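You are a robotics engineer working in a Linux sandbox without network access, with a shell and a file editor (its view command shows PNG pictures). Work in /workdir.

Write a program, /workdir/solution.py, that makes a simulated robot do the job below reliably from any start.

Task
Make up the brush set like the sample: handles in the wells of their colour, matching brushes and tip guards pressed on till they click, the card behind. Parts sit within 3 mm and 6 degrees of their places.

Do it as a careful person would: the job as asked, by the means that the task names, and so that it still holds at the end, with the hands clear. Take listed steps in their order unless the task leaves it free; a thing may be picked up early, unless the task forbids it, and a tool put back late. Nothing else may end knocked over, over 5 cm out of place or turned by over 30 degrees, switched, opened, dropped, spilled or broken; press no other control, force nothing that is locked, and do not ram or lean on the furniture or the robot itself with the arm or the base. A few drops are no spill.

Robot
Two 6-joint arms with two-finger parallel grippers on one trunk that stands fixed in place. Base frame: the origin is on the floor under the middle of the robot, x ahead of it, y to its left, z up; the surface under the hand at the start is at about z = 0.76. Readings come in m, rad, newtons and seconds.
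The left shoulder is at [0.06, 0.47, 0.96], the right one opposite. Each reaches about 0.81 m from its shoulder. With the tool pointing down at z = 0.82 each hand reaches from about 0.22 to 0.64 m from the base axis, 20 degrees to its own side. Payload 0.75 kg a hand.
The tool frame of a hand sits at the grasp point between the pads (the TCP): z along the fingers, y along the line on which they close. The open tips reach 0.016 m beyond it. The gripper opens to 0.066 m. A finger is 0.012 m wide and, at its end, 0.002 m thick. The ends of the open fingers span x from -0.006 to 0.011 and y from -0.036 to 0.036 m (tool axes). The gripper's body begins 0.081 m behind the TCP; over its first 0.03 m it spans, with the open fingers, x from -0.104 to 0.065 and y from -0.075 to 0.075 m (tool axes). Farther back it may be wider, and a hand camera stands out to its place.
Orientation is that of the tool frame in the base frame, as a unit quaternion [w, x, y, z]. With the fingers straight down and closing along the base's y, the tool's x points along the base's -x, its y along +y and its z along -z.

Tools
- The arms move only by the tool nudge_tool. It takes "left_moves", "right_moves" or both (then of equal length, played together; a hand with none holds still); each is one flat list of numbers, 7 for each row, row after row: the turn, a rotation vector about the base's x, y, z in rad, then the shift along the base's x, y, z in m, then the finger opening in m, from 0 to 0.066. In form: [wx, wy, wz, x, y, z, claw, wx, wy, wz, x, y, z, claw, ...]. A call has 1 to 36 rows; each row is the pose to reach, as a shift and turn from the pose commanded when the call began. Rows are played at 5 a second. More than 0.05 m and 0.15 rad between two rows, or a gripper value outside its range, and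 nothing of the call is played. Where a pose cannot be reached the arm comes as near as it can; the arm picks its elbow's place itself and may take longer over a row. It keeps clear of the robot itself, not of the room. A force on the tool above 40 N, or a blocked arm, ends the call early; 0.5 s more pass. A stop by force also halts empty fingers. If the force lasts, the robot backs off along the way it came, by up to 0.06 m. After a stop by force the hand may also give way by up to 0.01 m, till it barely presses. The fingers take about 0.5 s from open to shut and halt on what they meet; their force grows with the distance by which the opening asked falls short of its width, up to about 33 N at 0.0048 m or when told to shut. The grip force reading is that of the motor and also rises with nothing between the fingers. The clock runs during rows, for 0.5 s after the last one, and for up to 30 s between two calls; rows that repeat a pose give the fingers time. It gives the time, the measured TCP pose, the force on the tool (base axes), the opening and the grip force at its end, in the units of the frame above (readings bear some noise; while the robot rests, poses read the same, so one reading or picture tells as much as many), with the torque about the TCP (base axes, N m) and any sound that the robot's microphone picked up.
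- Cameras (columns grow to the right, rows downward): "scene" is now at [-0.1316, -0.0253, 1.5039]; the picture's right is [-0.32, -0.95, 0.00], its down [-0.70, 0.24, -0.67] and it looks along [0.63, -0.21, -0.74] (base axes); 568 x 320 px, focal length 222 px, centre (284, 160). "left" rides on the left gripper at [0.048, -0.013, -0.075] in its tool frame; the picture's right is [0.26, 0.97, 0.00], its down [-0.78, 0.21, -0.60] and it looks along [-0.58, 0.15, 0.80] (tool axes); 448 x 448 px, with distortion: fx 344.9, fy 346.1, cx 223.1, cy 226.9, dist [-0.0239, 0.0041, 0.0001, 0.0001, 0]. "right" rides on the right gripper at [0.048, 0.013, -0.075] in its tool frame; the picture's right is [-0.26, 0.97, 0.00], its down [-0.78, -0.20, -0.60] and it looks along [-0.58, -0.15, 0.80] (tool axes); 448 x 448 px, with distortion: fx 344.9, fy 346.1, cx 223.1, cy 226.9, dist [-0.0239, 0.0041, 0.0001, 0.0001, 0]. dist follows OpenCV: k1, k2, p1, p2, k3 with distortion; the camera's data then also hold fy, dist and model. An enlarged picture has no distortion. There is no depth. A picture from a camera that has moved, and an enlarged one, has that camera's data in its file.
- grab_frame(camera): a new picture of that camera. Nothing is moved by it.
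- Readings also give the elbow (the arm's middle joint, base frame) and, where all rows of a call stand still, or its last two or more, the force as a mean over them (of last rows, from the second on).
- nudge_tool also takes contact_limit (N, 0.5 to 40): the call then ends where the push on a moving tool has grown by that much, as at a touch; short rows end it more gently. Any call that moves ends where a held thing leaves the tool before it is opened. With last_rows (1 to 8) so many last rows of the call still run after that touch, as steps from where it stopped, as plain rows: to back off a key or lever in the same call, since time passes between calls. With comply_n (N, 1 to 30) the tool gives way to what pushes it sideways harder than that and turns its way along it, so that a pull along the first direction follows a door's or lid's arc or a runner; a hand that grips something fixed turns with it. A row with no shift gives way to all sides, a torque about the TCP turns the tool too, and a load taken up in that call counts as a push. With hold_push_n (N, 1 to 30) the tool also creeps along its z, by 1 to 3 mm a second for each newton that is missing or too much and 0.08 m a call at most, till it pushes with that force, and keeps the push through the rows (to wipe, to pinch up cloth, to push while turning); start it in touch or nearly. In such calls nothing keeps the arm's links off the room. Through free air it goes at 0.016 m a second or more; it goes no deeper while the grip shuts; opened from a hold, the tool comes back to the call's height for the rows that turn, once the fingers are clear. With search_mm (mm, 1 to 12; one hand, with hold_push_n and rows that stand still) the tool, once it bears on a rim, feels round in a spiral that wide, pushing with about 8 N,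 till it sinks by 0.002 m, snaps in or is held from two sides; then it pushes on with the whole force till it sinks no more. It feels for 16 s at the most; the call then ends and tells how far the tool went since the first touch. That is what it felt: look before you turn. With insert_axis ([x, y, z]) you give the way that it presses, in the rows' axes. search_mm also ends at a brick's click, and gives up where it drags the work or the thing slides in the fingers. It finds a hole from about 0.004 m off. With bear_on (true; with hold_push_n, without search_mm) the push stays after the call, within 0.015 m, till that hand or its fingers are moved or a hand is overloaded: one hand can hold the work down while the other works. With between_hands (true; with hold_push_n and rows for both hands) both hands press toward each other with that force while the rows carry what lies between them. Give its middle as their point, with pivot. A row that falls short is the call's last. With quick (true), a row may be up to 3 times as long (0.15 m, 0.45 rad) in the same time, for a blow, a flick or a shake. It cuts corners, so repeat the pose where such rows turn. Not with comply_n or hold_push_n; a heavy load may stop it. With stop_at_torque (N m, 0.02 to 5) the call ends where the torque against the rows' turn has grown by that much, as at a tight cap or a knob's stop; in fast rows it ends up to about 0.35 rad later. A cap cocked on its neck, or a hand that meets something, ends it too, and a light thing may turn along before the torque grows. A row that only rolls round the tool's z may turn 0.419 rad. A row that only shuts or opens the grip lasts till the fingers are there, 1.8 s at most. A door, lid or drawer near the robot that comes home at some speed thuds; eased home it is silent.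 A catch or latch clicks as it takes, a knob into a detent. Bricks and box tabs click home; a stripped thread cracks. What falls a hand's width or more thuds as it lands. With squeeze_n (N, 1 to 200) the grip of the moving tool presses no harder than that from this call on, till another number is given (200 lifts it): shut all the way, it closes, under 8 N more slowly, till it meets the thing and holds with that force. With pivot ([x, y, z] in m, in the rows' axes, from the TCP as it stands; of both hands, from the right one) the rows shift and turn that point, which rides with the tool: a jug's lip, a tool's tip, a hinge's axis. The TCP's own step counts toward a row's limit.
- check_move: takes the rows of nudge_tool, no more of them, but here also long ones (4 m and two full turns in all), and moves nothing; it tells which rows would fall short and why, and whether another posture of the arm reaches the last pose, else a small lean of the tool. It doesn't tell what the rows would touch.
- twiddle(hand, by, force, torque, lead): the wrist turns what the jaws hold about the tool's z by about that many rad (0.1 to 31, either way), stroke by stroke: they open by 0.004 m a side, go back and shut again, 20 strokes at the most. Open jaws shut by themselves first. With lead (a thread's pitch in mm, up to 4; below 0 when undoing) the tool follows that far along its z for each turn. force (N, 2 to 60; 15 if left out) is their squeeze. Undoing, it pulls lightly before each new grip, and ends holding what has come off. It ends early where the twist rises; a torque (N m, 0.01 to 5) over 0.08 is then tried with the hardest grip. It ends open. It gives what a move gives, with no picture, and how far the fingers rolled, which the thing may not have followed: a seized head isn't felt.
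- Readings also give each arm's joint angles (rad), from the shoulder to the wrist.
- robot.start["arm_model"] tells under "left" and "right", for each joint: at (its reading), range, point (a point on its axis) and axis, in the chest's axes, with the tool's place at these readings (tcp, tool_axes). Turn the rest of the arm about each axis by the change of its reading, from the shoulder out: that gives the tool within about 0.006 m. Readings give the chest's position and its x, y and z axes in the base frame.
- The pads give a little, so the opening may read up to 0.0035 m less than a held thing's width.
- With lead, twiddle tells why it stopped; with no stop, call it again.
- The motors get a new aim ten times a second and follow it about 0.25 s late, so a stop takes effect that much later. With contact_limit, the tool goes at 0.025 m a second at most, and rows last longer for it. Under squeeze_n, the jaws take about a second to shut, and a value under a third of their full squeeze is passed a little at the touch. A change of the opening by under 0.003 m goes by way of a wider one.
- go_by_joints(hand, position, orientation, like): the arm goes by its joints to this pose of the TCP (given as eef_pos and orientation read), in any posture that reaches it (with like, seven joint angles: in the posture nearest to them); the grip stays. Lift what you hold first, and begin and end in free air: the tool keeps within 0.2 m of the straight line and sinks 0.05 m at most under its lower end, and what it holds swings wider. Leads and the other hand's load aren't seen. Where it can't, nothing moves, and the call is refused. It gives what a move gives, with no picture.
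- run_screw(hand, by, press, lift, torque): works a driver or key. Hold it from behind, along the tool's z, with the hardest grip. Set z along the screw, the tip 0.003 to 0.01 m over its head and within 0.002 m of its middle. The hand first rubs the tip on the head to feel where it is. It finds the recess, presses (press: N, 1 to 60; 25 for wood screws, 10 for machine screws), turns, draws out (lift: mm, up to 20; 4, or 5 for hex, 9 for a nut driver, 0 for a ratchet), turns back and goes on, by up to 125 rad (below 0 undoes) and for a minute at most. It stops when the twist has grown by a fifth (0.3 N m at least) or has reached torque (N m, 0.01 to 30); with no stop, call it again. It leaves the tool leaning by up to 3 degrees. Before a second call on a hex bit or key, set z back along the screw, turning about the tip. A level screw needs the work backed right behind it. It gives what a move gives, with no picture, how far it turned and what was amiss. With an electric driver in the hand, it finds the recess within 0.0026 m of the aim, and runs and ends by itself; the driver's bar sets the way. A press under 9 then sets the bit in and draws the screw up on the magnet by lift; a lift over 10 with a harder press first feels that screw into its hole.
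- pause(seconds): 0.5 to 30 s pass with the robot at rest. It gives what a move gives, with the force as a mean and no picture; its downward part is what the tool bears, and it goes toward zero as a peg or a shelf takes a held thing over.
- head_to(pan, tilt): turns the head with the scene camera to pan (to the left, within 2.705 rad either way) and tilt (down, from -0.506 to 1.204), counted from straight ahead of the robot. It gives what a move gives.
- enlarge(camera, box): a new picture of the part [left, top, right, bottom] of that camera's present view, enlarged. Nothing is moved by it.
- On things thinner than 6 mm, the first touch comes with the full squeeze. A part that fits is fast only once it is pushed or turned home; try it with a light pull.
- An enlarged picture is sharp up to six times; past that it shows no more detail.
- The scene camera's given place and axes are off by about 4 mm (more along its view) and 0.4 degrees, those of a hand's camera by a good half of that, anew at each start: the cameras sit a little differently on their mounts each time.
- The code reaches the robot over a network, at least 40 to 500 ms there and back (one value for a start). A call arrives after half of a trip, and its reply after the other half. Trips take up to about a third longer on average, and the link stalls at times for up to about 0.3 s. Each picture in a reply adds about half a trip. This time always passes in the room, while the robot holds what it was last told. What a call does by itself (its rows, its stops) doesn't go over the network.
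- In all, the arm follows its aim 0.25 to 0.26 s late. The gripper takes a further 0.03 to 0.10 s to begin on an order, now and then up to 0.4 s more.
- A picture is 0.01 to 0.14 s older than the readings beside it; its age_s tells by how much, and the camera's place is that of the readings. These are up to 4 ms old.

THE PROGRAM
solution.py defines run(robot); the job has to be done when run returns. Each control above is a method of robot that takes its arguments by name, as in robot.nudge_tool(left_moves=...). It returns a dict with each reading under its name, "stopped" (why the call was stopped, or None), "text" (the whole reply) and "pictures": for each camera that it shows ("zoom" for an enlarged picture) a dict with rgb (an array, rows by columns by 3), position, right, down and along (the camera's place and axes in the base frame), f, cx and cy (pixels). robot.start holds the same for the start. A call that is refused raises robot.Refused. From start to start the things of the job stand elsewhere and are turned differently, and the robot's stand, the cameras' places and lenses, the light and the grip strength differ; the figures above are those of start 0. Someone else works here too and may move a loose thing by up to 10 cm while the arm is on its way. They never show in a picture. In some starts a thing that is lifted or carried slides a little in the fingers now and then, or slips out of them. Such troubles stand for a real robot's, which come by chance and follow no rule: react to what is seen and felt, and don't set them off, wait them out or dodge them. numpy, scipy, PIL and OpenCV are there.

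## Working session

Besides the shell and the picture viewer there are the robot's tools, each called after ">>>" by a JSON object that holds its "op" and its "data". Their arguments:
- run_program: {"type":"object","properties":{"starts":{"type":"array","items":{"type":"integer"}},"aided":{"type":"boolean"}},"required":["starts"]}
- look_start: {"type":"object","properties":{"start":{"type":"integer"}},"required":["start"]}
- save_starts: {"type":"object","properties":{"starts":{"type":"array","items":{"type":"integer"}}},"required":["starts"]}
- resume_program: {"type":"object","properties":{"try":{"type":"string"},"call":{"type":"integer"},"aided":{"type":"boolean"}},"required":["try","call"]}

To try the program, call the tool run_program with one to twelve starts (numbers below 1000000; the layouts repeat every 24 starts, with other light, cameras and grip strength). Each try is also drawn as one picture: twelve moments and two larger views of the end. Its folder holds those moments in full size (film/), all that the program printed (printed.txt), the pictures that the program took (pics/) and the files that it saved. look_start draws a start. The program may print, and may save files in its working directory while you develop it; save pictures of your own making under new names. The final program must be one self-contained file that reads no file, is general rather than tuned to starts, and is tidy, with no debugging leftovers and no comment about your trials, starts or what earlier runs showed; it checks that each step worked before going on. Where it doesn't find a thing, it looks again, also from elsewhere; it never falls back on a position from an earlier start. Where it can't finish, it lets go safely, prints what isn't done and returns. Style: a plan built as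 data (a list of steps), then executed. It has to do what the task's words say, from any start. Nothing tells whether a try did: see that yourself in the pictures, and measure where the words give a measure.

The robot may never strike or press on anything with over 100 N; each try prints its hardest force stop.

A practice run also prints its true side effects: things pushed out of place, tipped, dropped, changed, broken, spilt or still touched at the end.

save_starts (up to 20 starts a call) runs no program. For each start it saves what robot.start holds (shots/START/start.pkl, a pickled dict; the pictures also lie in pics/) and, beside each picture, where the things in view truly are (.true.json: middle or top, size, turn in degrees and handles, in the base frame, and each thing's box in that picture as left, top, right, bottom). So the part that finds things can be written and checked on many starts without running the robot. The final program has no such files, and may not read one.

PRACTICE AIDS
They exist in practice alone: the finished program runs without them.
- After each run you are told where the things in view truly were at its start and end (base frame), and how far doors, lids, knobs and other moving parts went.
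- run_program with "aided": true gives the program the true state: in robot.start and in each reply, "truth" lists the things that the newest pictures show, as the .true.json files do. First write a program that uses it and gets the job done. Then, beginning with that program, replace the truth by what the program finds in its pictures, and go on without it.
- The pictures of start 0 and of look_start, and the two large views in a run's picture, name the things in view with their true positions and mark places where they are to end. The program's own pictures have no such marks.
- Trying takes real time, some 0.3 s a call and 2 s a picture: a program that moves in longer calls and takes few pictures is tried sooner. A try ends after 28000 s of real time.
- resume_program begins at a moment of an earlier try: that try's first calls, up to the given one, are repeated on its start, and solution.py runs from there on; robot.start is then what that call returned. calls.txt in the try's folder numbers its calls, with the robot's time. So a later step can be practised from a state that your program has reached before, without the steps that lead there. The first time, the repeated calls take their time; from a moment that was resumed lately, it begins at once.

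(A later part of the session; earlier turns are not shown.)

```bash
cd /workdir; cat src/j_job.py
```

```text
# ---------------------------------------------------------------- handles, brushes and guards

# Grips, the best first: the height on the part, how far beyond the TCP the pads take it, the angle
# between fingers and axis, and a cost. The last ones, with the very tips, suit a part that lies.
GRIPS = {
    "handle": ((68, 4, 15, 0), (68, 4, 25, 0.2), (68, 4, 5, 0.2), (68, 4, 35, 1), (68, 4, 45, 2.5),
               (66, 9.5, 60, 4), (64, 8.5, 75, 5)),
    "brush": ((28, 7, 60, 0), (28, 7, 52, 0.5), (28, 7, 68, 0.7),
              (26, 10, 62, 1.5), (25, 11.7, 68, 2.5), (25, 11.2, 78, 3.5), (21.5, 11.5, 72, 4), (21.5, 12, 88, 4.5)),
    "guard": ((11, 10, 30, 0), (11, 10, 20, 0.2), (11, 10, 40, 0.4), (11, 10, 50, 1.5), (11, 10, 65, 3),
              (9, 12.7, 68, 4), (9, 11.7, 82, 5)),
}
ROOMS = ((0.016, 0), (0.009, 2.5), (0.0055, 6))      # how much wider than a part the fingers open, and a cost
ENTRY = {"handle": 0.006, "brush": 0.0055, "guard": 0.004}      # so deep, a part is past the rim
PRESSES = {"handle": (4,), "brush": (5, 9, 13, 17), "guard": (3, 6, 10)}
BEARING_ERROR = 0.35 * MM
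CAPTURE = 1.8 * MM          # from so far beside a mouth, the chamfers lead a part in
HEADINGS = np.arange(-180, 180, 10) * DEG
BACK, RISE = 0.055, 0.035
DETOUR = 4.0          # the cost of setting a part down and taking it anew

Carry = namedtuple("Carry", "cost arm part posture room spot", defaults=[None] * 5)


def best_aim(bias, spread, misses):
    """Where a mouth is the likeliest to be met, by an estimate and by the aims that have missed it."""
    places = bias + grid((-0.008,) * 2, (0.00825,) * 2, 0.5 * MM, 0)[..., :2]
    odds = (1 + ((places - bias) @ np.linalg.inv(spread) * (places - bias)).sum(-1) / 3) ** -2.5
    for miss in misses:
        odds *= 1 - 0.9 * np.exp(-(np.linalg.norm(places - miss, axis=-1) / CAPTURE) ** 4)
    return places.reshape(-1, 2)[cv2.GaussianBlur(odds, (0, 0), 1.5).argmax()]


class Fitter(Survey):

    # -- choosing a way

    def stances_for(self, arm, part, pose, held, room=ROOMS[0][0]):
        """Rated postures that have the part, held that way, at a pose, in any turn about its axis."""
        tools = [pose @ level(0, 0, 0, heading) @ inverse(held) for heading in HEADINGS]
        floor = min(pose[2, 3] if upright(pose) else part.middle(pose)[2] - part.radius, BOARD) - MM
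        solids = self.solids(arm, [part, self.near_seat(part, pose, 0.02) and self.base(part)], floor, PARK)
        found = stances(arm, tools, solids, 2 * part.radius + room, BACK, RISE)
        near = arm.target if arm.held else np.array([0, 0, 0, 0, 0.5, 0])
        return sorted(((cost + 0.25 * norm((q - near)[3:]), index, q) for cost, index, q in found),
                      key=lambda stance: stance[0])

    def carry_for(self, arm, part, start, goal, limit):
        """The easiest way for an arm to bring a part from one pose to another, if it costs under limit."""
        best = Carry(limit)
        for height, depth, tilt, cost in GRIPS[part.kind]:
            if cost < best.cost and (upright(start) or tilt > 50):
                axes = tool_axes(0, tilt * DEG)
                held = inverse(frame(axes, UP * height * MM - axes @ (PAD_MIDDLE, 0, depth * MM)))
                for leaving, _, _ in self.stances_for(arm, part, goal, held)[:1]:
                    for room, tight in ROOMS:
                        if cost + leaving + tight < best.cost:
                            for taking, _, q in self.stances_for(arm, part, start, held, room)[:1]:
                                best = min(best, Carry(cost + leaving + tight + taking, arm, part, q, room), key=cost_of)
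        return best

    def choose(self, parts):
        """The easiest way to fit one of some parts, at once or by way of a bare spot; or None."""
        best = Carry(40.0)
        for part in parts:
            for arm in self.arms.values():
                best = min(best, self.carry_for(arm, part, part.pose, self.seat(part), best.cost), key=cost_of)
        for spot in self.spots:
            for part in parts:
                if part.kind != "brush" and best.cost > DETOUR + 2.5 and norm((part.pose[:3, 3] - spot)[:2]) > 0.03:
                    first, second = (min((self.carry_for(arm, part, start, goal, best.cost - DETOUR)
                                          for arm in self.arms.values()), key=cost_of) for start, goal in
                                     ((part.pose, level(*spot)), (level(*spot), self.seat(part))))
                    best = min(best, first._replace(cost=first.cost + second.cost + DETOUR, spot=spot), key=cost_of)
        self.note("plan", best.arm and best.part.name, best.arm and best.arm.side, best.cost, best.posture, best.room, best.spot)
        return best if best.arm else None

    # -- taking and leaving

    def rest_on_floor(self, part):
        """Uses that a loose, upright part stands either on a board or on the table."""
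        floor = min((BOARD, TABLE), key=lambda z: abs(z - part.pose[2, 3]))
        if upright(part.pose) and abs(floor - part.pose[2, 3]) < 8 * MM:
            gain = part.spread[:, 2] / (part.spread[2, 2] + (1.5 * MM) ** 2)
            part.pose = twisted(part.pose, gain * (floor - part.pose[2, 3]))
            part.spread = part.spread - np.outer(gain, part.spread[2])

    def grasp(self, arm, part, q, room):
        tool = arm.forward(q)
        grasp, back = inverse(part.pose) @ tool, -tool[:3, 2]
        self.travel(arm, arm.posture_near(shifted(tool, back * BACK), q), 2 * part.radius + room + MM)
        if self.sight(arm, part, upright_spread(4 * MM, MM, 0.5 * DEG)) < 0.6 and not part.troubles:
            raise Setback(f"the {part.name} does not look as it should")
        self.rest_on_floor(part)
        arm.settle(shifted(part.pose @ grasp, back * 0.014), back, 1.2 * MM, 3)
        self.sight(arm, part, upright_spread(0.5 * MM, 0.5 * MM, 0.2 * DEG))
        arm.glide(part.pose @ grasp, 0.2)
        self.state(arm, "at")
        self.shut_on(arm, part)

    def shut_on(self, arm, part):
        arm.grip(0)
        self.state(arm, "shut")
        self.check_grip(arm, part)
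        arm.held, arm.taken_at, part.sunk = (part, inverse(arm.pose) @ part.pose), arm.target, 0.0

    def lift(self, arm):
        arm.glide(shifted(arm.forward(arm.target), UP * RISE), 0.3)
        self.state(arm, "up")

    def let_go(self, arm, room=0.014, back=BACK):
        part, held = arm.held
        part.pose, part.spread = arm.pose @ held, upright_spread(1.5 * MM, 2 * MM, DEG)
        arm.rest()
        arm.play([arm.target] * 2)
        arm.grip(2 * part.radius + room)
        arm.held = None
        self.back_off(arm, -arm.forward(arm.target)[:3, 2] * back)

    def back_off(self, arm, by):
        """Moves a hand by a shift, or by as much of it as the arm can reach."""
        for share in (1, 0.6, 0.3):
            way = arm.line(arm.target, shifted(arm.forward(arm.target), by * share))
            if way:
                return arm.follow(way, 0.5)

    def set_down(self, arm, spot, q):
        """Stands the held part on a bare spot, where either hand can take it."""
        part = arm.held[0]
        tool = axis_onto(arm.forward(q), arm.held[1], level(*spot))
        self.travel(arm, reach(arm, shifted(tool, UP * 0.025), q))
        self.sight_held(arm)
        for floor in (BOARD, TABLE):
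            arm.glide(axis_onto(tool, arm.held[1], level(*spot[:2], floor - 4.5 * MM)), 0.12)
            self.state(arm, "down")
            if (arm.pose @ arm.held[1])[2, 3] > floor - 2.3 * MM:
                break
        self.let_go(arm)
        self.sight(arm, part, 0)

    # -- lining a held part up with its mouth

    def stand_off(self, arm, q, points, seen):
        """A posture near q from which the hand's camera sees some points past what the hand holds."""
        (part, held), tool, eye = arm.held, arm.forward(q), self.eye(arm.side)
        away = unit((tool[:3, 0] - tool[:3, 2]) * [1, 1, 0])
        solids, load, rated = self.solids(arm), self.load(arm), [(1.5, q)]
        for shift in [away * a + tool[:3, 1] * b + UP * c for a in (0, 0.03, 0.06, 0.1)
                      for b in (0, -0.025, 0.025, -0.045, 0.045) for c in (0, 0.04)]:
            further = arm.posture_near(shifted(tool, shift), q)
            if further is not None and clearance(arm, further, solids, arm.width, load) > 8 * MM:
                there = arm.forward(further)
                eye.pose = there @ arm.mount
                view = self.screened(eye.behind(finger_bodies(there, arm.width) + part.bodies(there @ held)),
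                                     points.mean(0), [part, *seen])
                hidden = 1 - view.shows(view.project(points), 10).mean()
                rated.append((hidden + 4 * norm(shift) + 0.3 * norm(further - q), further))
        return min(rated, key=cost_of)[1]

    def sight_mouth(self, arm, pic, doubt):
        """Measures, in a picture from a hand's camera, what the part in that hand goes on."""
        part = arm.held[0]
        if part.kind == "handle":
            self.move_stand(self.fit_stand(pic))
        else:
            self.sight(arm, self.base(part), upright_spread(doubt, doubt / 3, 0.1 * DEG), pic)

    def bring(self, arm, q):
        """Brings the held part over its mouth, with a look at that on the way."""
        part, tool = arm.held[0], arm.forward(q)

        def hover(gap):
            return reach(arm, axis_onto(tool, arm.held[1], shifted(self.mouth(part), UP * gap)), q)

        if part.kind != "guard":
            rim = (circle(0.02, (0, 0, 0), 12) if part.kind == "handle" else
                   np.vstack([circle(0.013, (0, 0, z), 6) for z in (-0.03, 0, 0.01)]))
            self.travel(arm, self.stand_off(arm, hover(0.02), carry(self.mouth(part), rim), [self.base(part)]))
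            pic = self.picture(arm.side)
            self.sight_held(arm, pic)
            self.sight_mouth(arm, pic, 2.5 * MM)
        self.travel(arm, hover(0.012))
        pic = self.picture(arm.side) if part.kind == "brush" else None
        self.sight_held(arm, pic)
        if pic:
            with suppress(Setback):
                self.sight_mouth(arm, pic, 0.4 * MM)

    def watch_post(self, arm, spread, shunned):
        """Where the other hand sees a held part and its base from the side that tells the most.

        Returns the posture and the direction across that view, or None.
        """
        (part, held), watcher = arm.held, self.other(arm)
        pose, well, eye = arm.pose @ held, self.stand @ level(*WELLS[part.colour]), self.eye(watcher.side)
        own = [p for p in self.parts.values() if p.colour == part.colour and p.fitted] + [part]
        marks = [carry(pose, np.vstack([circle(part.radius, (0, 0, z), 8) for z in (0.002, 0.012)])),
                 carry(well, np.vstack([circle(0.01, (0, 0, z), 8) for z in (0, 0.025, 0.05)]))]
        rated = []
        for cost, q in self.viewpoints(watcher, (pose[:3, 3] + well[:3, 3]) / 2 + UP * 0.01, 0.3,
                                       range(-70, 71, 10), (30, 45, 60)):
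            tool = watcher.forward(q)
            eye.pose = tool @ watcher.mount
            view = eye.behind(finger_bodies(tool, FULL_OPEN) + hand_bodies(arm.pose)
                              + [near_finger(arm, eye.pose[:3, 3])])
            shown = [self.screened(view, m.mean(0), own).shows(view.project(m), 10).mean() for m in marks]
            across = unit(np.cross(UP, pose[:3, 3] - eye.pose[:3, 3]))[:2]
            after = np.linalg.inv(np.linalg.inv(spread) + np.outer(across, across) / BEARING_ERROR ** 2)
            if shown[0] > 0.35 and shown[1] > 0.6 and all(abs(across @ way) < np.cos(7 * DEG) for way in shunned):
                rated.append((np.sqrt(np.trace(after)) / MM + 0.1 * cost + 0.03 * norm(q - watcher.target)
                              - 0.3 * sum(shown), q, across))
        return min(rated, key=cost_of)[1:] if rated else None

    def watch(self, arm, bias, spread):
        """Measures with the other hand's camera how far a held part is beside its base's axis.

        Returns the updated bias, which is added to the mouth's place, and its spread; or None.
        """
        (part, held), side = arm.held, self.other(arm).side
        well, loose = level(*WELLS[part.colour]), upright_spread(3 * MM, 2 * MM, 0.7 * DEG)
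        if part.kind == "handle":
            base = self.fit_stand(self.picture(side)) @ well
        else:
            handle = self.parts["handle", part.colour]
            pic = self.picture(side, carry(self.stand @ well, [(0, 0, -0.02), (0, 0, 0.09)]), 4)
            found = self.fit(pic, self.stem(part.colour), handle.pose, loose, handle.sunk)
            if not found:
                raise Setback(f"the {handle.name} is not where it was")
            base = found.pose
        pose = arm.pose @ held
        pic = self.picture(side, part.surround(pose, 0.018), 4)
        eye = pic.pose[:3, 3]
        seen = self.fit(pic, part, pose, loose, 0, [near_finger(arm, eye)])
        if not seen or seen.share < 0.55:
            return None
        across = unit(np.cross(base[:3, 2], base[:3, 3] - eye))
        beside = across @ (seen.pose[:3, 3] - eye)
        surprise = across @ (pose - self.mouth(part))[:3, 3] - across[:2] @ bias - beside
        gain = spread @ across[:2] / (across[:2] @ spread @ across[:2] + BEARING_ERROR ** 2)
        self.note("watch", across[:2] * 10, "beside", beside / MM, "surprise", surprise / MM, (bias + gain * surprise) / MM)
        return bias + gain * surprise, spread - np.outer(gain, across[:2] @ spread)

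    # -- putting it in

    def sunk(self, arm):
        """How far the held part has gone into its mouth."""
        part, held = arm.held
        return (self.mouth(part) - arm.pose @ held)[2, 3]

    def enter(self, arm, over):
        """Lowers the held part by steps; tells whether it goes in rather than bears on the rim."""
        kind = arm.held[0].kind
        for depth in ENTRY[kind] + np.array([0, 3, 6]) * MM:
            arm.glide(over(-depth), 0.1)
            self.state(arm, "enter")
            if self.sunk(arm) > ENTRY[kind]:
                if SEATS[kind][2] - self.sunk(arm) > 3 * MM:
                    arm.glide(over(-SEATS[kind][2]), 0.15)
                    self.state(arm, "down")
                return True
            if self.sunk(arm) < depth - 3.5 * MM and arm.reading("contact_force")[2] > 5:
                break
        return False

    def press_home(self, arm, clicks):
        """Presses the held part down, harder and harder till it clicks."""
        part = arm.held[0]
        for force in PRESSES[part.kind]:
            if self.link.clicks == clicks:
                arm.press(force, self.seat(part)[:3, 3])
                self.state(arm, f"press {force}")
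        arm.press(0, self.seat(part)[:3, 3])

    def narrow_down(self, arm, bias, spread, shunned):
        """Lets the other hand watch from several sides, till the way to the mouth is known well enough."""
        for _ in range(4):
            post = self.watch_post(arm, spread, shunned) if np.trace(spread) > (0.9 * MM) ** 2 else None
            if post is None:
                break
            self.travel(self.other(arm), post[0], FULL_OPEN, 0.025)
            seen = self.watch(arm, bias, spread)
            if seen:
                bias, spread = seen
            else:
                shunned.append(post[1])
        return bias, spread

    def insert(self, arm, q):
        """Puts the held part into its mouth; each miss makes it look again and aim elsewhere."""
        part, tool, misses, shunned = arm.held[0], arm.forward(q), [], []
        bias, spread = np.zeros(2), np.eye(2) * (2.5 * MM if part.kind == "guard" else 0.5 * MM) ** 2

        def over(gap):
            return axis_onto(tool, arm.held[1], shifted(self.mouth(part), np.r_[aim, gap]))

        self.bring(arm, q)
        clicks = self.link.clicks
        for attempt in range(8):
            bias, spread = self.narrow_down(arm, bias, spread, shunned)
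            aim = best_aim(bias, spread, misses)
            arm.settle(over(0.004), UP, 0.8 * MM, 7)
            self.state(arm, "over")
            misses.append((arm.pose @ arm.held[1] - self.mouth(part))[:2, 3])
            try:
                if self.enter(arm, over):
                    self.press_home(arm, clicks)
            except Stopped:
                self.check_grip(arm, part)
            if self.sunk(arm) > WELL_DEPTH - 5 * MM if part.kind == "handle" else self.link.clicks > clicks:
                return self.leave_fitted(arm)
            arm.glide(over(0.014), 0.3)
            self.sight_held(arm)
            spread = spread + np.eye(2) * (0.4 * MM * min(attempt + 1, 3)) ** 2
        raise Setback(f"the {part.name} does not go in")

    def leave_fitted(self, arm):
        """Lets a part go in its place and looks whether it stays there."""
        part = arm.held[0]
        part.fitted, part.sunk = True, HIDDEN_WHEN_FITTED[part.kind]
        self.let_go(arm)
        self.sight(arm, part, 0)
        self.note("fitted", part.name, twist_to(self.seat(part), part.pose) / UNITS)
        if not self.near_seat(part, part.pose, 0.008):
            raise Setback(f"the {part.name} did not stay in its place")

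    def stand_aside(self, arm, spots):
        """Stands the held part on the first of some bare spots that the hand can get at."""
        part, held = arm.held
        for spot in spots:
            found = self.stances_for(arm, part, level(*spot), held)
            if found:
                return self.set_down(arm, spot, found[0][2])
        raise Setback(f"the {arm.side} hand cannot bring the {part.name} anywhere")

    def deliver(self, arm, spot):
        """Brings the held part into its place or, if that is planned or has to be, to a bare spot."""
        part, held = arm.held
        direct = self.stances_for(arm, part, self.seat(part), held)
        if direct and (spot is None and direct[0][0] < 25 or part.kind == "brush"):
            self.insert(arm, direct[0][2])
        else:
            self.stand_aside(arm, [] if part.kind == "brush" else [spot] * (spot is not None) + self.spots)

    def fit_next(self, kind):
        """Does the next thing toward having all parts of a kind in their places."""
        arm, spot = self.holder(), None
        if arm is None:
            loose = self.loose([kind])
            known = [part for part in loose if part.pose is not None]
            plan = self.choose([part for part in known if not part.doubtful])
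            if plan is None:
                if any(part.doubtful for part in known):
                    return self.inspect(next(part for part in known if part.doubtful))
                if len(known) < len(loose):
                    return self.search([part for part in loose if part.pose is None])
                known[0].troubles += 1
                raise Setback(f"no hand can get at the {known[0].name}")
            arm, spot, self.at_work = plan.arm, plan.spot, plan.part
            self.park(self.other(arm))
            self.grasp(arm, plan.part, plan.posture, plan.room)
            if kind != "handle" and self.near_seat(plan.part, plan.part.pose, 0.005):
                self.press_home(arm, self.link.clicks)
                return self.leave_fitted(arm)
            self.lift(arm)
        self.at_work = arm.held[0]
        self.sight_held(arm)
        self.deliver(arm, spot)
```

```bash
cd /workdir; cat src/g_cell.py; cat src/b_arm.py
```

```text
# ---------------------------------------------------------------- seeing and moving

PARK = np.array([-0.55, -0.55, 1.85, 0.0, 1.55, 0.0])
SIGHT_LINE = unit([-0.37, 0.0, 0.93])      # in the tool frame, a way that the camera sees freely

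# Looks at the stand for calibration: choices of heading and of tilt, and the distance.
VIEWS = (((0, 15, -15), (5, 15, 25), 0.3), ((-45, -35, -25, -15), (25, 15, 35), 0.28),
         ((50, 35, 20, 10), (25, 15, 35), 0.28), ((10, -10, 25), (45, 35), 0.27),
         ((0, 20, -20), (30, 40), 0.35), ((30, -30), (30, 45), 0.35))
VIEWS_NEEDED = 4


def cost_of(option):
    return option[0]


def reach(arm, pose, near):
    q = arm.posture_near(pose, near)
    if q is None:
        raise Setback(f"out of the {arm.side} arm's reach")
    return q


def near_finger(arm, eye):
    return min(finger_bodies(arm.pose, arm.width), key=lambda body: norm(body.mean(0) - eye))


def upright_spread(across, height, lean):
    return np.diag(np.array([across, across, height, lean, lean, lean]) ** 2)


def axis_onto(tool, held, goal):
    """The tool pose that puts a held round thing on a goal pose, turning it no more than needed."""
    axes = turn(turn_between((tool @ held)[:3, 2], goal[:3, 2])) @ tool[:3, :3]
    return frame(axes, goal[:3, 3] - axes @ held[:3, 3])


Seen = namedtuple("Seen", "pose spread share")


class Cell:
    """What is known of the work place, and the means to look and to move in it."""

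    def __init__(self, robot):
        self.link = Link(robot)
        self.arms = {side: Arm(self.link, side) for side in ("right", "left")}
        self.parts = {(kind, colour): Part(kind, colour) for kind in OUTLINES for colour in COLOURS}
        self.card = self.parts["card", None] = Card()
        self.stand = None
        self.sockets = []
        self.clutter = None          # how far ahead the bench's other things begin
        self.calibrated = False
        self.at_work = None          # the part that is being worked on
        self.scene_error = np.zeros(6)
        self.scene_pose = None

    def note(self, *what):
        pass

    def state(self, arm, label):
        pass

    def drawn(self, pic, pose, borders, label):
        pass

    # -- pictures

    def eye(self, camera):
        """A camera's present view without its pixels, to tell where things would show."""
        pose = self.scene_pose if camera == "scene" else self.arms[camera].pose @ self.arms[camera].mount
        return Picture(self.link.start["pictures"][camera], pose)

    def picture(self, camera, around=None, most=4.0):
        """A new picture, enlarged around the given points if there are any."""
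        if around is None:
            data = self.link.call("grab_frame", camera=camera)["pictures"][camera]
        else:
            eye = self.eye(camera)
            pixels = np.clip(eye.project(around), 0, eye.size)
            size = eye.size * np.clip((np.ptp(pixels, axis=0) / eye.size).max(), 1 / most, 1)
            corner = np.clip((pixels.min(0) + pixels.max(0) - size) / 2, 0, eye.size - size)
            area = [int(v) for v in np.r_[corner, corner + size]]
            data = self.link.call("enlarge", camera=camera, box=area)["pictures"]["zoom"]
        if camera == "scene":
            self.scene_pose = given_pose(data) @ twisted(np.eye(4), self.scene_error)
            return Picture(data, self.scene_pose)
        arm = self.arms[camera]
        pic = Picture(data, arm.correction(arm.read_joints, arm.offsets) @ given_pose(data)
                      @ twisted(np.eye(4), arm.mount_error))
        return pic.behind(finger_bodies(arm.pose, arm.width))

    def pose_of(self, part):
        return next((a.pose @ a.held[1] for a in self.arms.values() if a.held and a.held[0] is part),
                    part.pose)

    def screened(self, pic, target, seen=()):
        """The picture with the parts, but for those to be seen, marked where they hide a point."""
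        return pic.behind([body for part in self.parts.values() if part not in seen and part.pose is not None
                           for body in part.in_front(self.pose_of(part), pic.pose[:3, 3], target)])

    def fit(self, pic, part, pose, spread, above=0.0, hiding=()):
        """Fits a part to a picture; returns None if it does not show there."""
        own = [other for other in self.parts.values() if other.colour == part.colour
               and (other.fitted or other.kind == part.kind)]
        pic = self.screened(pic, carry(pose, UP * part.outlines[0][-1, 0]), own)
        lined = line_up(pic, pose, spread, part.colour, part.hulls(pic, pose, above), hiding)
        pic = pic.behind([carry(lined @ inverse(pose), body) for body in hiding])
        pose, information, share = fit_edges(pic, lined, spread, part.borders(above))
        self.drawn(pic, pose, part.borders(above), f"{part.name} {share:.2f}")
        return Seen(pose, np.linalg.inv(np.linalg.inv(spread) + information), share) if share > 0.4 else None

    def sight(self, arm, part, doubt, pic=None):
        """Measures a part that is not in the hand; doubt adds to what is unsure about it."""
        pic = pic or self.picture(arm.side, part.surround(part.pose, 0.02), 2.5)
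        found = self.fit(pic, part, part.pose, part.spread + doubt, part.sunk)
        if not found:
            raise Setback(f"the {part.name} is not where it was")
        self.note("sight", part.name, found.pose[:3, 3], twist_to(part.pose, found.pose) / UNITS, found.share)
        part.pose, part.spread = found.pose, found.spread
        return found.share

    def holder(self):
        return next((arm for arm in self.arms.values() if arm.held), None)

    def check_grip(self, arm, part):
        if not arm.grips or arm.width > 2 * part.radius + 2.5 * MM:
            raise Setback(f"the {part.name} is not in the hand as it should be")

    def sight_held(self, arm, pic=None):
        """Measures how a part sits between the fingers."""
        part, held = arm.held
        self.check_grip(arm, part)
        pose = arm.pose @ held
        pic = pic or self.picture(arm.side, part.surround(pose, 0.015), 2.5)
        pivot, best = arm.pose @ level(PAD_MIDDLE, 0, 0.008), None
        for slack, swings in ((1, [0]), (4, [0, -12, 12]), (4, [-25, 25, -40, 40])):
            loose = np.array([0.5 * slack, 1, 0.5 * slack, 1, 2 * slack, 1]) * UNITS
            fits = []
            for swing in swings:
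                swung = pivot @ frame(about(1, swing * DEG)) @ inverse(pivot) @ pose
                lever = np.eye(6)
                lever[:3, 3:] = -np.cross(np.eye(3), (swung - pivot)[:3, 3])
                lever = lever @ np.kron(np.eye(2), pivot[:3, :3])
                slide = np.r_[swung[:3, 2], 0, 0, 0] * 2 * slack * MM
                fits.append(self.fit(pic, part, swung, lever @ np.diag(loose ** 2) @ lever.T + np.outer(slide, slide)))
            best = max(filter(None, fits + [best]), key=lambda seen: seen.share + 0.15 * (seen is best), default=None)
            if best and best.share > 0.6:
                break
        if not best:
            raise Setback(f"cannot see how the {part.name} sits in the hand")
        arm.held = part, inverse(arm.pose) @ best.pose
        self.note("held", part.name, twist_to(held, arm.held[1]) / UNITS, arm.width, best.share)

    def fit_stand(self, pic):
        """The stand's pose as a picture shows it."""
        rings = ring_borders([colour for colour in COLOURS if not self.parts["handle", colour].fitted])
        pic = self.screened(pic, self.stand[:3, 3] - UP * 0.1)
        pose, _, share = fit_edges(pic, self.stand, upright_spread(3 * MM, MM, 0.4 * DEG), rings, 5 * MM)
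        self.drawn(pic, pose, rings, f"stand {share:.2f}")
        self.note("stand", twist_to(self.stand, pose) / UNITS, share)
        if share < 0.35:
            raise Setback("the stand is not where it was")
        return pose

    def fit_set(self, pic, pose):
        """The stand's pose, more roughly, by its rings and by the handles in them."""
        filled = [colour for colour in COLOURS if self.parts["handle", colour].fitted]
        rings = ring_borders([colour for colour in COLOURS if colour not in filled])
        stems = [(self.stem(colour), level(*WELLS[colour] - UP * WELL_DEPTH)) for colour in filled]

        def borders(pic, pose):
            return rings(pic, pose) + [(colour, carry(seat, a), carry(seat, b)) for stem, seat in stems for
                                       colour, a, b in stem.borders(WELL_DEPTH + 6 * MM)(pic, pose @ seat)]

        found, _, share = fit_edges(pic, pose, upright_spread(3 * MM, 1.5 * MM, 0.7 * DEG), borders, 6 * MM)
        self.drawn(pic, found, borders, f"set {share:.2f}")
        self.note("set", twist_to(pose, found) / UNITS, share)
        if share < 0.25:
            raise Setback("the stand is not where it was")
        return found

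    def stem(self, colour):
        """What shows in one colour of a handle and of the brush on it."""
        return Part("handle", colour, STEM[:1 + self.parts["brush", colour].fitted])

    def move_stand(self, pose):
        for part in self.parts.values():
            if part.fitted:
                part.pose = pose @ inverse(self.stand) @ part.pose
        self.stand = pose

    # -- moving

    def other(self, arm):
        return next(a for a in self.arms.values() if a is not arm)

    def solids(self, arm, without=(), floor=BOARD, other_at=None):
        """What an arm has to keep clear of, with the other arm as it is or in a given posture."""
        other = self.other(arm)
        elbow, wrist, tool = other.chain(other.joints if other_at is None else other_at)
        out = [box(np.eye(4), (-1, -2, 0), (2, 2, floor)),
               box(np.eye(4), (-0.4, -0.58, 0), (0.2, 0.58, 0.83)),
               (level(*arm.shoulder[:2], 0.9), (0, 0, 0.1), 0.08),
               rod(elbow, wrist, 0.06), rod(wrist, tool[:3, 3], 0.1)] + self.sockets
        if self.clutter is not None:
            out.append(box(np.eye(4), (self.clutter, -2, 0), (2, 2, 1.0)))
        if self.stand is not None:
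            out.append(box(self.stand, (-0.1, -0.022, -0.036), (0.1, 0.044, 0)))
        held = [a.held[0] for a in self.arms.values() if a.held]
        for part in self.parts.values():
            if part.pose is not None and part not in held and part not in without:
                out += part.solids(part.pose)
        return out

    def load(self, arm):
        """Spheres that fill what an arm holds, in its tool frame."""
        spheres = arm.held[0].spheres() if arm.held else np.zeros((0, 4))
        return np.c_[carry(arm.held[1], spheres[:, :3]), spheres[:, 3]] if arm.held else spheres

    def way_to(self, arm, goal, opening, margin):
        return route(arm, arm.target, goal, self.solids(arm), max(opening, arm.width), self.load(arm), margin)

    def travel(self, arm, goal, opening=None, margin=0.018):
        """Takes an arm to a posture by a way that is clear."""
        if not arm.synced:
            arm.jump(arm.joints)
        arm.trim, arm.push = np.zeros((2, 6))
        opening = arm.opening if opening is None else opening
        way = self.way_to(arm, goal, opening, margin)
        if way is None:
            raise Setback(f"no clear way for the {arm.side} arm")
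        arm.opening = opening
        arm.follow(way, 0.7 if arm.held else 1.0)

    def park(self, arm):
        if norm(arm.target - PARK) > 0.2:
            self.travel(arm, PARK)

    def viewpoints(self, arm, target, distance, headings, tilts, other_at=None):
        """Rated postures, the best first, in which the hand's camera sees a point from that far."""
        outward = np.arctan2(*(target - arm.shoulder)[1::-1])
        tools = []
        for heading in headings:
            for tilt in tilts:
                axes = tool_axes(outward + heading * DEG, tilt * DEG)
                tools.append(frame(axes, target - axes @ (SIGHT_LINE * distance + arm.mount[:3, 3])))
        solids = self.solids(arm, other_at=other_at)
        return [(cost, q) for cost, _, q in stances(arm, tools, solids, FULL_OPEN, 0.02, 0.02)]

    # -- calibration

    def calibrate_arms(self):
        """Looks at the stand from several sides, to learn where hands and cameras truly are."""
        pic = self.picture("scene", carry(self.stand, circle(0.11, (0, 0, 0), 8)), 6)
        found = find_empty_stand(pic)
        sightings = [sighting("scene", None, pic, *found)] if found else []
        tips = {side: [] for side in self.arms}
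        for side, arm in self.arms.items():
            wanted = len(sightings) + VIEWS_NEEDED
            for headings, tilts, distance in VIEWS:
                views = self.viewpoints(arm, self.stand[:3, 3], distance + (side == "left") * 0.04,
                                        np.multiply(headings, arm.sign), tilts)
                if views and len(sightings) < wanted:
                    self.travel(arm, views[0][1], FULL_OPEN, 0.035)
                    pic = self.picture(side)
                    found, tip = find_empty_stand(pic), find_fingertips(arm, pic)
                    if tip is not None:
                        tips[side].append(tip)
                    if found:
                        self.drawn(pic, found[0], ring_borders(), "stand")
                        sightings.append(sighting(side, arm.read_joints, pic, *found))
                        self.learn(sightings, tips)
            self.park(arm)
            self.note("tips", side, *[t / MM for t in tips[side]])
            if len(sightings) < wanted - 1:
                raise Setback(f"the {side} hand cannot see the stand")
        self.calibrated, self.sockets = True, []

    def learn(self, sightings, tips):
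        errors, stand, misfit = calibrate(self.arms, sightings, tips)
        self.note("view", sightings[-1][0], misfit, errors["right"][:6] / DEG, errors["left"][:6] / DEG)
        if misfit > 7:
            raise Setback("the stand has moved between two looks")
        self.stand, self.scene_error = stand, errors["scene"]
        for side, arm in self.arms.items():
            arm.target = arm.target + errors[side][:6] - arm.offsets
            arm.offsets, arm.mount_error = errors[side][:6], errors[side][6:]


# ---------------------------------------------------------------- the arms

JOINTS = [0, 1, 3, 4, 5, 6]          # of the seven readings, the third is no joint
UPPER_ARM, ELBOW_BEND, FOREARM, HAND = 0.3059, 0.1974, 0.3, 0.1997
DEAD_BAND = np.array([5, 12, 6, 5, 7, 5]) * 1e-3     # rad that friction holds each joint
LAG = np.array([3.5, 12, 5.5, 4, 4.5, 3]) * 1e-3      # rad that it stops short of its aim
STIFFNESS = np.array([100, 265, 227, 20, 110, 10])    # N m for each rad that a joint is off its aim
STRAIGHT = 0.035          # with the wrist bent by less, a pose does not tell how the forearm is rolled
FULL_OPEN = 0.066


class Arm:
    """Kinematics and driver of one arm. Poses are true ones: readings plus joint offsets."""

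    def __init__(self, link, side):
        model = link.start["arm_model"][side]
        self.link, self.side = link, side
        self.sign = 1 if side == "right" else -1
        self.shoulder = np.add(model["point"][1], link.reply["chest position"])
        self.limits = np.array(model["range"])[JOINTS]
        self.offsets = np.zeros(6)
        self.mount_error = np.zeros(6)
        self.given_mount = inverse(self.read_pose) @ given_pose(link.start["pictures"][side])
        self.opening = min(self.width, FULL_OPEN)
        self.held = self.taken_at = None      # (part, its pose in the tool frame), and a posture
        self.rest()
        self.commanded, self.synced = self.read_pose, False

    def reading(self, name):
        return self.link.reply[f"{self.side}_{name}"]

    @property
    def read_joints(self):
        return np.array(self.reading("joint angles"))[JOINTS]

    @property
    def read_pose(self):
        rotation = Rotation.from_quat(np.roll(self.reading("orientation"), -1))
        return frame(rotation.as_matrix(), self.reading("eef_pos"))

    @property
    def width(self):
        return self.reading("grip_width")

    @property
    def grips(self):
        """Whether the fingers are shut on something."""
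        return self.opening == 0 and self.width > 0.8 * MM

    @property
    def joints(self):
        return self.read_joints + self.offsets

    @property
    def pose(self):
        return self.correction(self.read_joints, self.offsets) @ self.read_pose

    @property
    def mount(self):
        return self.given_mount @ twisted(np.eye(4), self.mount_error)

    def correction(self, read_joints, offsets):
        return self.forward(read_joints + offsets) @ inverse(self.forward(read_joints))

    def chain(self, q):
        """Elbow, wrist and tool pose for joint angles, or for an array of them."""
        q = np.asarray(q, float)
        swing = about(2, self.sign * q[..., 0])
        elbow = self.shoulder + (swing @ about(1, q[..., 1] + ELBOW_BEND))[..., 2] * UPPER_ARM
        fore = swing @ about(1, q[..., 1] + q[..., 2])
        wrist = elbow + fore[..., 2] * FOREARM
        tool = np.zeros(q.shape[:-1] + (4, 4))
        tool[..., :3, :3] = (fore @ about(2, self.sign * q[..., 3]) @ about(1, q[..., 4])
                             @ about(2, self.sign * q[..., 5]))
        tool[..., :3, 3] = wrist + tool[..., :3, 2] * HAND
        tool[..., 3, 3] = 1
        return elbow, wrist, tool

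    def forward(self, q):
        return self.chain(q)[2]

    def postures(self, pose):
        """The joint angles, within their limits, that give a tool pose."""
        reach = pose[:3, 3] - pose[:3, 2] * HAND - self.shoulder
        span = norm(reach)
        if not 0.05 < span < UPPER_ARM + FOREARM - 2 * MM:
            return []
        swing = np.arctan2(reach[1], reach[0])
        at_shoulder = np.arccos((UPPER_ARM ** 2 + span ** 2 - FOREARM ** 2) / (2 * UPPER_ARM * span))
        at_elbow = np.arccos((UPPER_ARM ** 2 + FOREARM ** 2 - span ** 2) / (2 * UPPER_ARM * FOREARM))
        upper = np.arccos(reach[2] / span) - at_shoulder
        fore = upper + np.pi - at_elbow
        m = (about(2, swing) @ about(1, fore)).T @ pose[:3, :3]
        out = []
        for s in (1, -1):
            q = np.array([self.sign * swing, upper - ELBOW_BEND, fore - upper + ELBOW_BEND,
                          self.sign * np.arctan2(s * m[1, 2], s * m[0, 2]),
                          s * np.arccos(np.clip(m[2, 2], -1, 1)),
                          self.sign * np.arctan2(s * m[2, 1], -s * m[2, 0])])
            if self.allows(q):
                out.append(q)
        return out

    def allows(self, q):
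        read = q - self.offsets
        return np.all((read > self.limits[:, 0] + 0.06) & (read < self.limits[:, 1] - 0.06))

    def posture_near(self, pose, near):
        found = self.postures(pose)
        return min(found, key=lambda q: norm(q - near)) if found else None

    def line(self, q, goal, step=0.01):
        """Postures along the straight way from posture q to a tool pose, or None."""
        start = self.forward(q)
        twist = twist_to(start, goal)
        count = int(max(norm(twist[:3]) / step, norm(twist[3:]) / 0.08)) + 1
        out = []
        for i in range(1, count + 1):
            following = self.posture_near(twisted(start, twist * i / count), q)
            if following is None or np.abs(following - q).max() > 0.4:
                return None
            out.append(following)
            q = following
        return out

    def jacobian(self, q):
        poses = self.forward(q + np.vstack([np.zeros(6), np.eye(6) * 1e-5]))
        return np.array([twist_to(poses[0], pose) for pose in poses[1:]]).T / 1e-5

    def aim_for(self, q):
        """The pose to command so that the arm, for all its sag and friction, rests in posture q."""
        elbow, wrist, _ = self.chain(q)
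        sag = np.zeros(6)
        sag[1] = 0.043 * norm((wrist - self.shoulder)[:2])
        sag[2] = 0.022 * norm((wrist - elbow)[:2])
        aim = q - self.offsets - sag + LAG * self.sense + self.trim + self.push
        aim[4] = np.copysign(max(abs(aim[4]), STRAIGHT), aim[4])
        return self.forward(aim)

    def play(self, postures, pushes=None, **options):
        """Plays postures as rows, with further rows between them where steps are too long."""
        aims = [self.commanded]
        for i, q in enumerate(postures):
            self.sense = np.clip(self.sense + 4 * (q - self.target) / DEAD_BAND, -1, 1)
            self.target, self.push = q, self.push if pushes is None else pushes[i]
            twist = twist_to(aims[-1], self.aim_for(q))
            count = int(max(norm(twist[:3]) / 0.048, norm(twist[3:]) / 0.145)) + 1
            aims += [twisted(aims[-1], twist * k / count) for k in range(1, count + 1)]
        for first in range(1, len(aims), 36):
            rows = []
            for aim in aims[first:first + 36]:
                twist = twist_to(self.commanded, aim)
                rows += [*twist[3:], *twist[:3], self.opening]
            reply = self.link.call("nudge_tool", **{f"{self.side}_moves": [float(x) for x in rows]},
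                                   **options)
            self.commanded = aim
            if reply["stopped"]:
                self.lose_aim()
                raise Stopped(f"the {self.side} arm was stopped: {reply['stopped']}")
            if "out of reach" in reply["text"] and norm(twist_to(self.read_pose, aim) / UNITS) > 20:
                self.lose_aim()
                raise Stopped(f"the {self.side} arm could not follow")
        if np.abs(self.joints - self.target).max() > 0.5:
            self.lose_aim()
            raise Stopped(f"the {self.side} arm has taken another posture")

    def rest(self):
        """Takes the posture that the arm is in for the one that it should be in."""
        self.target, (self.trim, self.sense, self.push) = self.joints, np.zeros((3, 6))

    def lose_aim(self):
        """After a move that ended early, guesses the commanded pose from where the arm is."""
        self.rest()
        self.commanded, self.synced = self.aim_for(self.target), False

    def follow(self, way, speed=1.0, **options):
        """Moves through a list of postures, easing in and out; speed 1 is the fastest."""
        way = np.vstack([self.target, way])
        way = np.vstack([np.linspace(a, b, int(np.abs(b - a).max() / 0.04) + 1, endpoint=False)
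                         for a, b in zip(way, way[1:])] + [way[-1]])
        poses = self.forward(way)
        steps = np.abs([twist_to(a, b) for a, b in zip(poses, poses[1:])])
        effort = np.max([np.linalg.norm(steps[:, :3], axis=1) / 0.04,
                         np.linalg.norm(steps[:, 3:], axis=1) / 0.12,
                         np.abs(np.diff(way, axis=0)).max(1) / 0.13], 0) / speed
        effort *= 1 + (np.abs(way[1:, 4] - self.offsets[4]) < 4 * STRAIGHT)
        done = np.r_[0, np.cumsum(effort + 1e-9)]
        count = int(done[-1]) + 2
        pace = np.minimum(1, np.minimum(np.arange(1, count + 1), np.arange(count, 0, -1)) / 2)
        marks = np.cumsum(pace) / pace.sum() * done[-1]
        self.play(np.array([np.interp(marks, done, joint) for joint in way.T]).T, **options)

    def glide(self, pose, speed=0.4, **options):
        way = self.line(self.target, pose)
        if way is None:
            raise Setback(f"the {self.side} arm cannot go straight there")
        self.follow(way, speed, **options)

    def settle(self, pose, back=UP, tolerance=0.6 * MM, tries=5):
        """Comes to a pose from one side, with a better aim each time, till it rests there.

        Every joint arrives the way that it turns when the tool goes on from there, so that
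        friction holds it back by the same amount each time and in the move that follows.
        """
        q = self.posture_near(pose, self.target)
        if q is None:
            raise Setback(f"out of the {self.side} arm's reach")
        jacobian = self.jacobian(q)
        lead = np.linalg.solve(jacobian, np.r_[back * 0.007, 0, 0, 0])
        lead = np.where(lead < 0, -1, 1) * np.maximum(np.abs(lead), 1.4 * DEAD_BAND)
        if norm(self.forward(self.target)[:3, 3] - pose[:3, 3]) > 0.025:
            self.glide(self.forward(q + lead), 0.6)
        for attempt in range(tries):
            self.play([q + lead * share for share in (1, 1, 0.6, 0.25, 0, 0)])
            miss = twist_to(self.pose, pose)
            self.link.trace("settle", self.side, attempt, -miss[:3] / MM, (self.joints - q) * 1e3, self.trim * 1e3, np.sign(lead))
            if norm(miss[:3] - 0.7 * back * (miss[:3] @ back)) < tolerance:
                break
            self.trim = self.trim + np.linalg.solve(jacobian, miss) * max(0.3, 0.6 / (attempt + 1))

    def press(self, force, point):
        """Presses straight down at a point with so many newtons, by aiming beyond the posture."""
        load = np.array([0, 0, -force])
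        lever = point - self.forward(self.target)[:3, 3]
        push = self.jacobian(self.target).T @ np.r_[load, np.cross(lever, load)] / STIFFNESS
        steps = int(abs(push[1] - self.push[1]) / 0.009) + 1
        pushes = [*np.linspace(self.push, push, steps + 1)[1:], push]
        self.play([self.target] * len(pushes), pushes)

    def grip(self, opening, **options):
        self.opening = float(np.clip(opening, 0, FULL_OPEN))
        self.play([self.target] * 3, **options)

    def jump(self, q):
        """Goes to a posture by the joints; this also makes the commanded pose known."""
        self.rest()
        aim = self.aim_for(q)
        self.link.call("go_by_joints", hand=self.side, position=aim[:3, 3].tolist(),
                       orientation=np.roll(Rotation.from_matrix(aim[:3, :3]).as_quat(), 1).tolist(),
                       like=np.insert(q - self.offsets, 2, 0.0).tolist())
        self.commanded, self.target, self.synced = aim, q, True


class Link:
    """The robot, with its newest readings."""

    def __init__(self, robot):
        self.robot, self.start, self.reply = robot, robot.start, robot.start
        self.clicks = 0

    def trace(self, *what):
        pass

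    def call(self, name, **arguments):
        try:
            reply = getattr(self.robot, name)(**arguments)
        except self.robot.Refused as refusal:
            raise Setback(f"{name} was refused: {refusal}") from None
        if "left_eef_pos" in reply:
            self.reply = reply
        self.clicks += any(f"heard: {sound}" in reply["text"] for sound in ("snap", "click"))
        return reply
```

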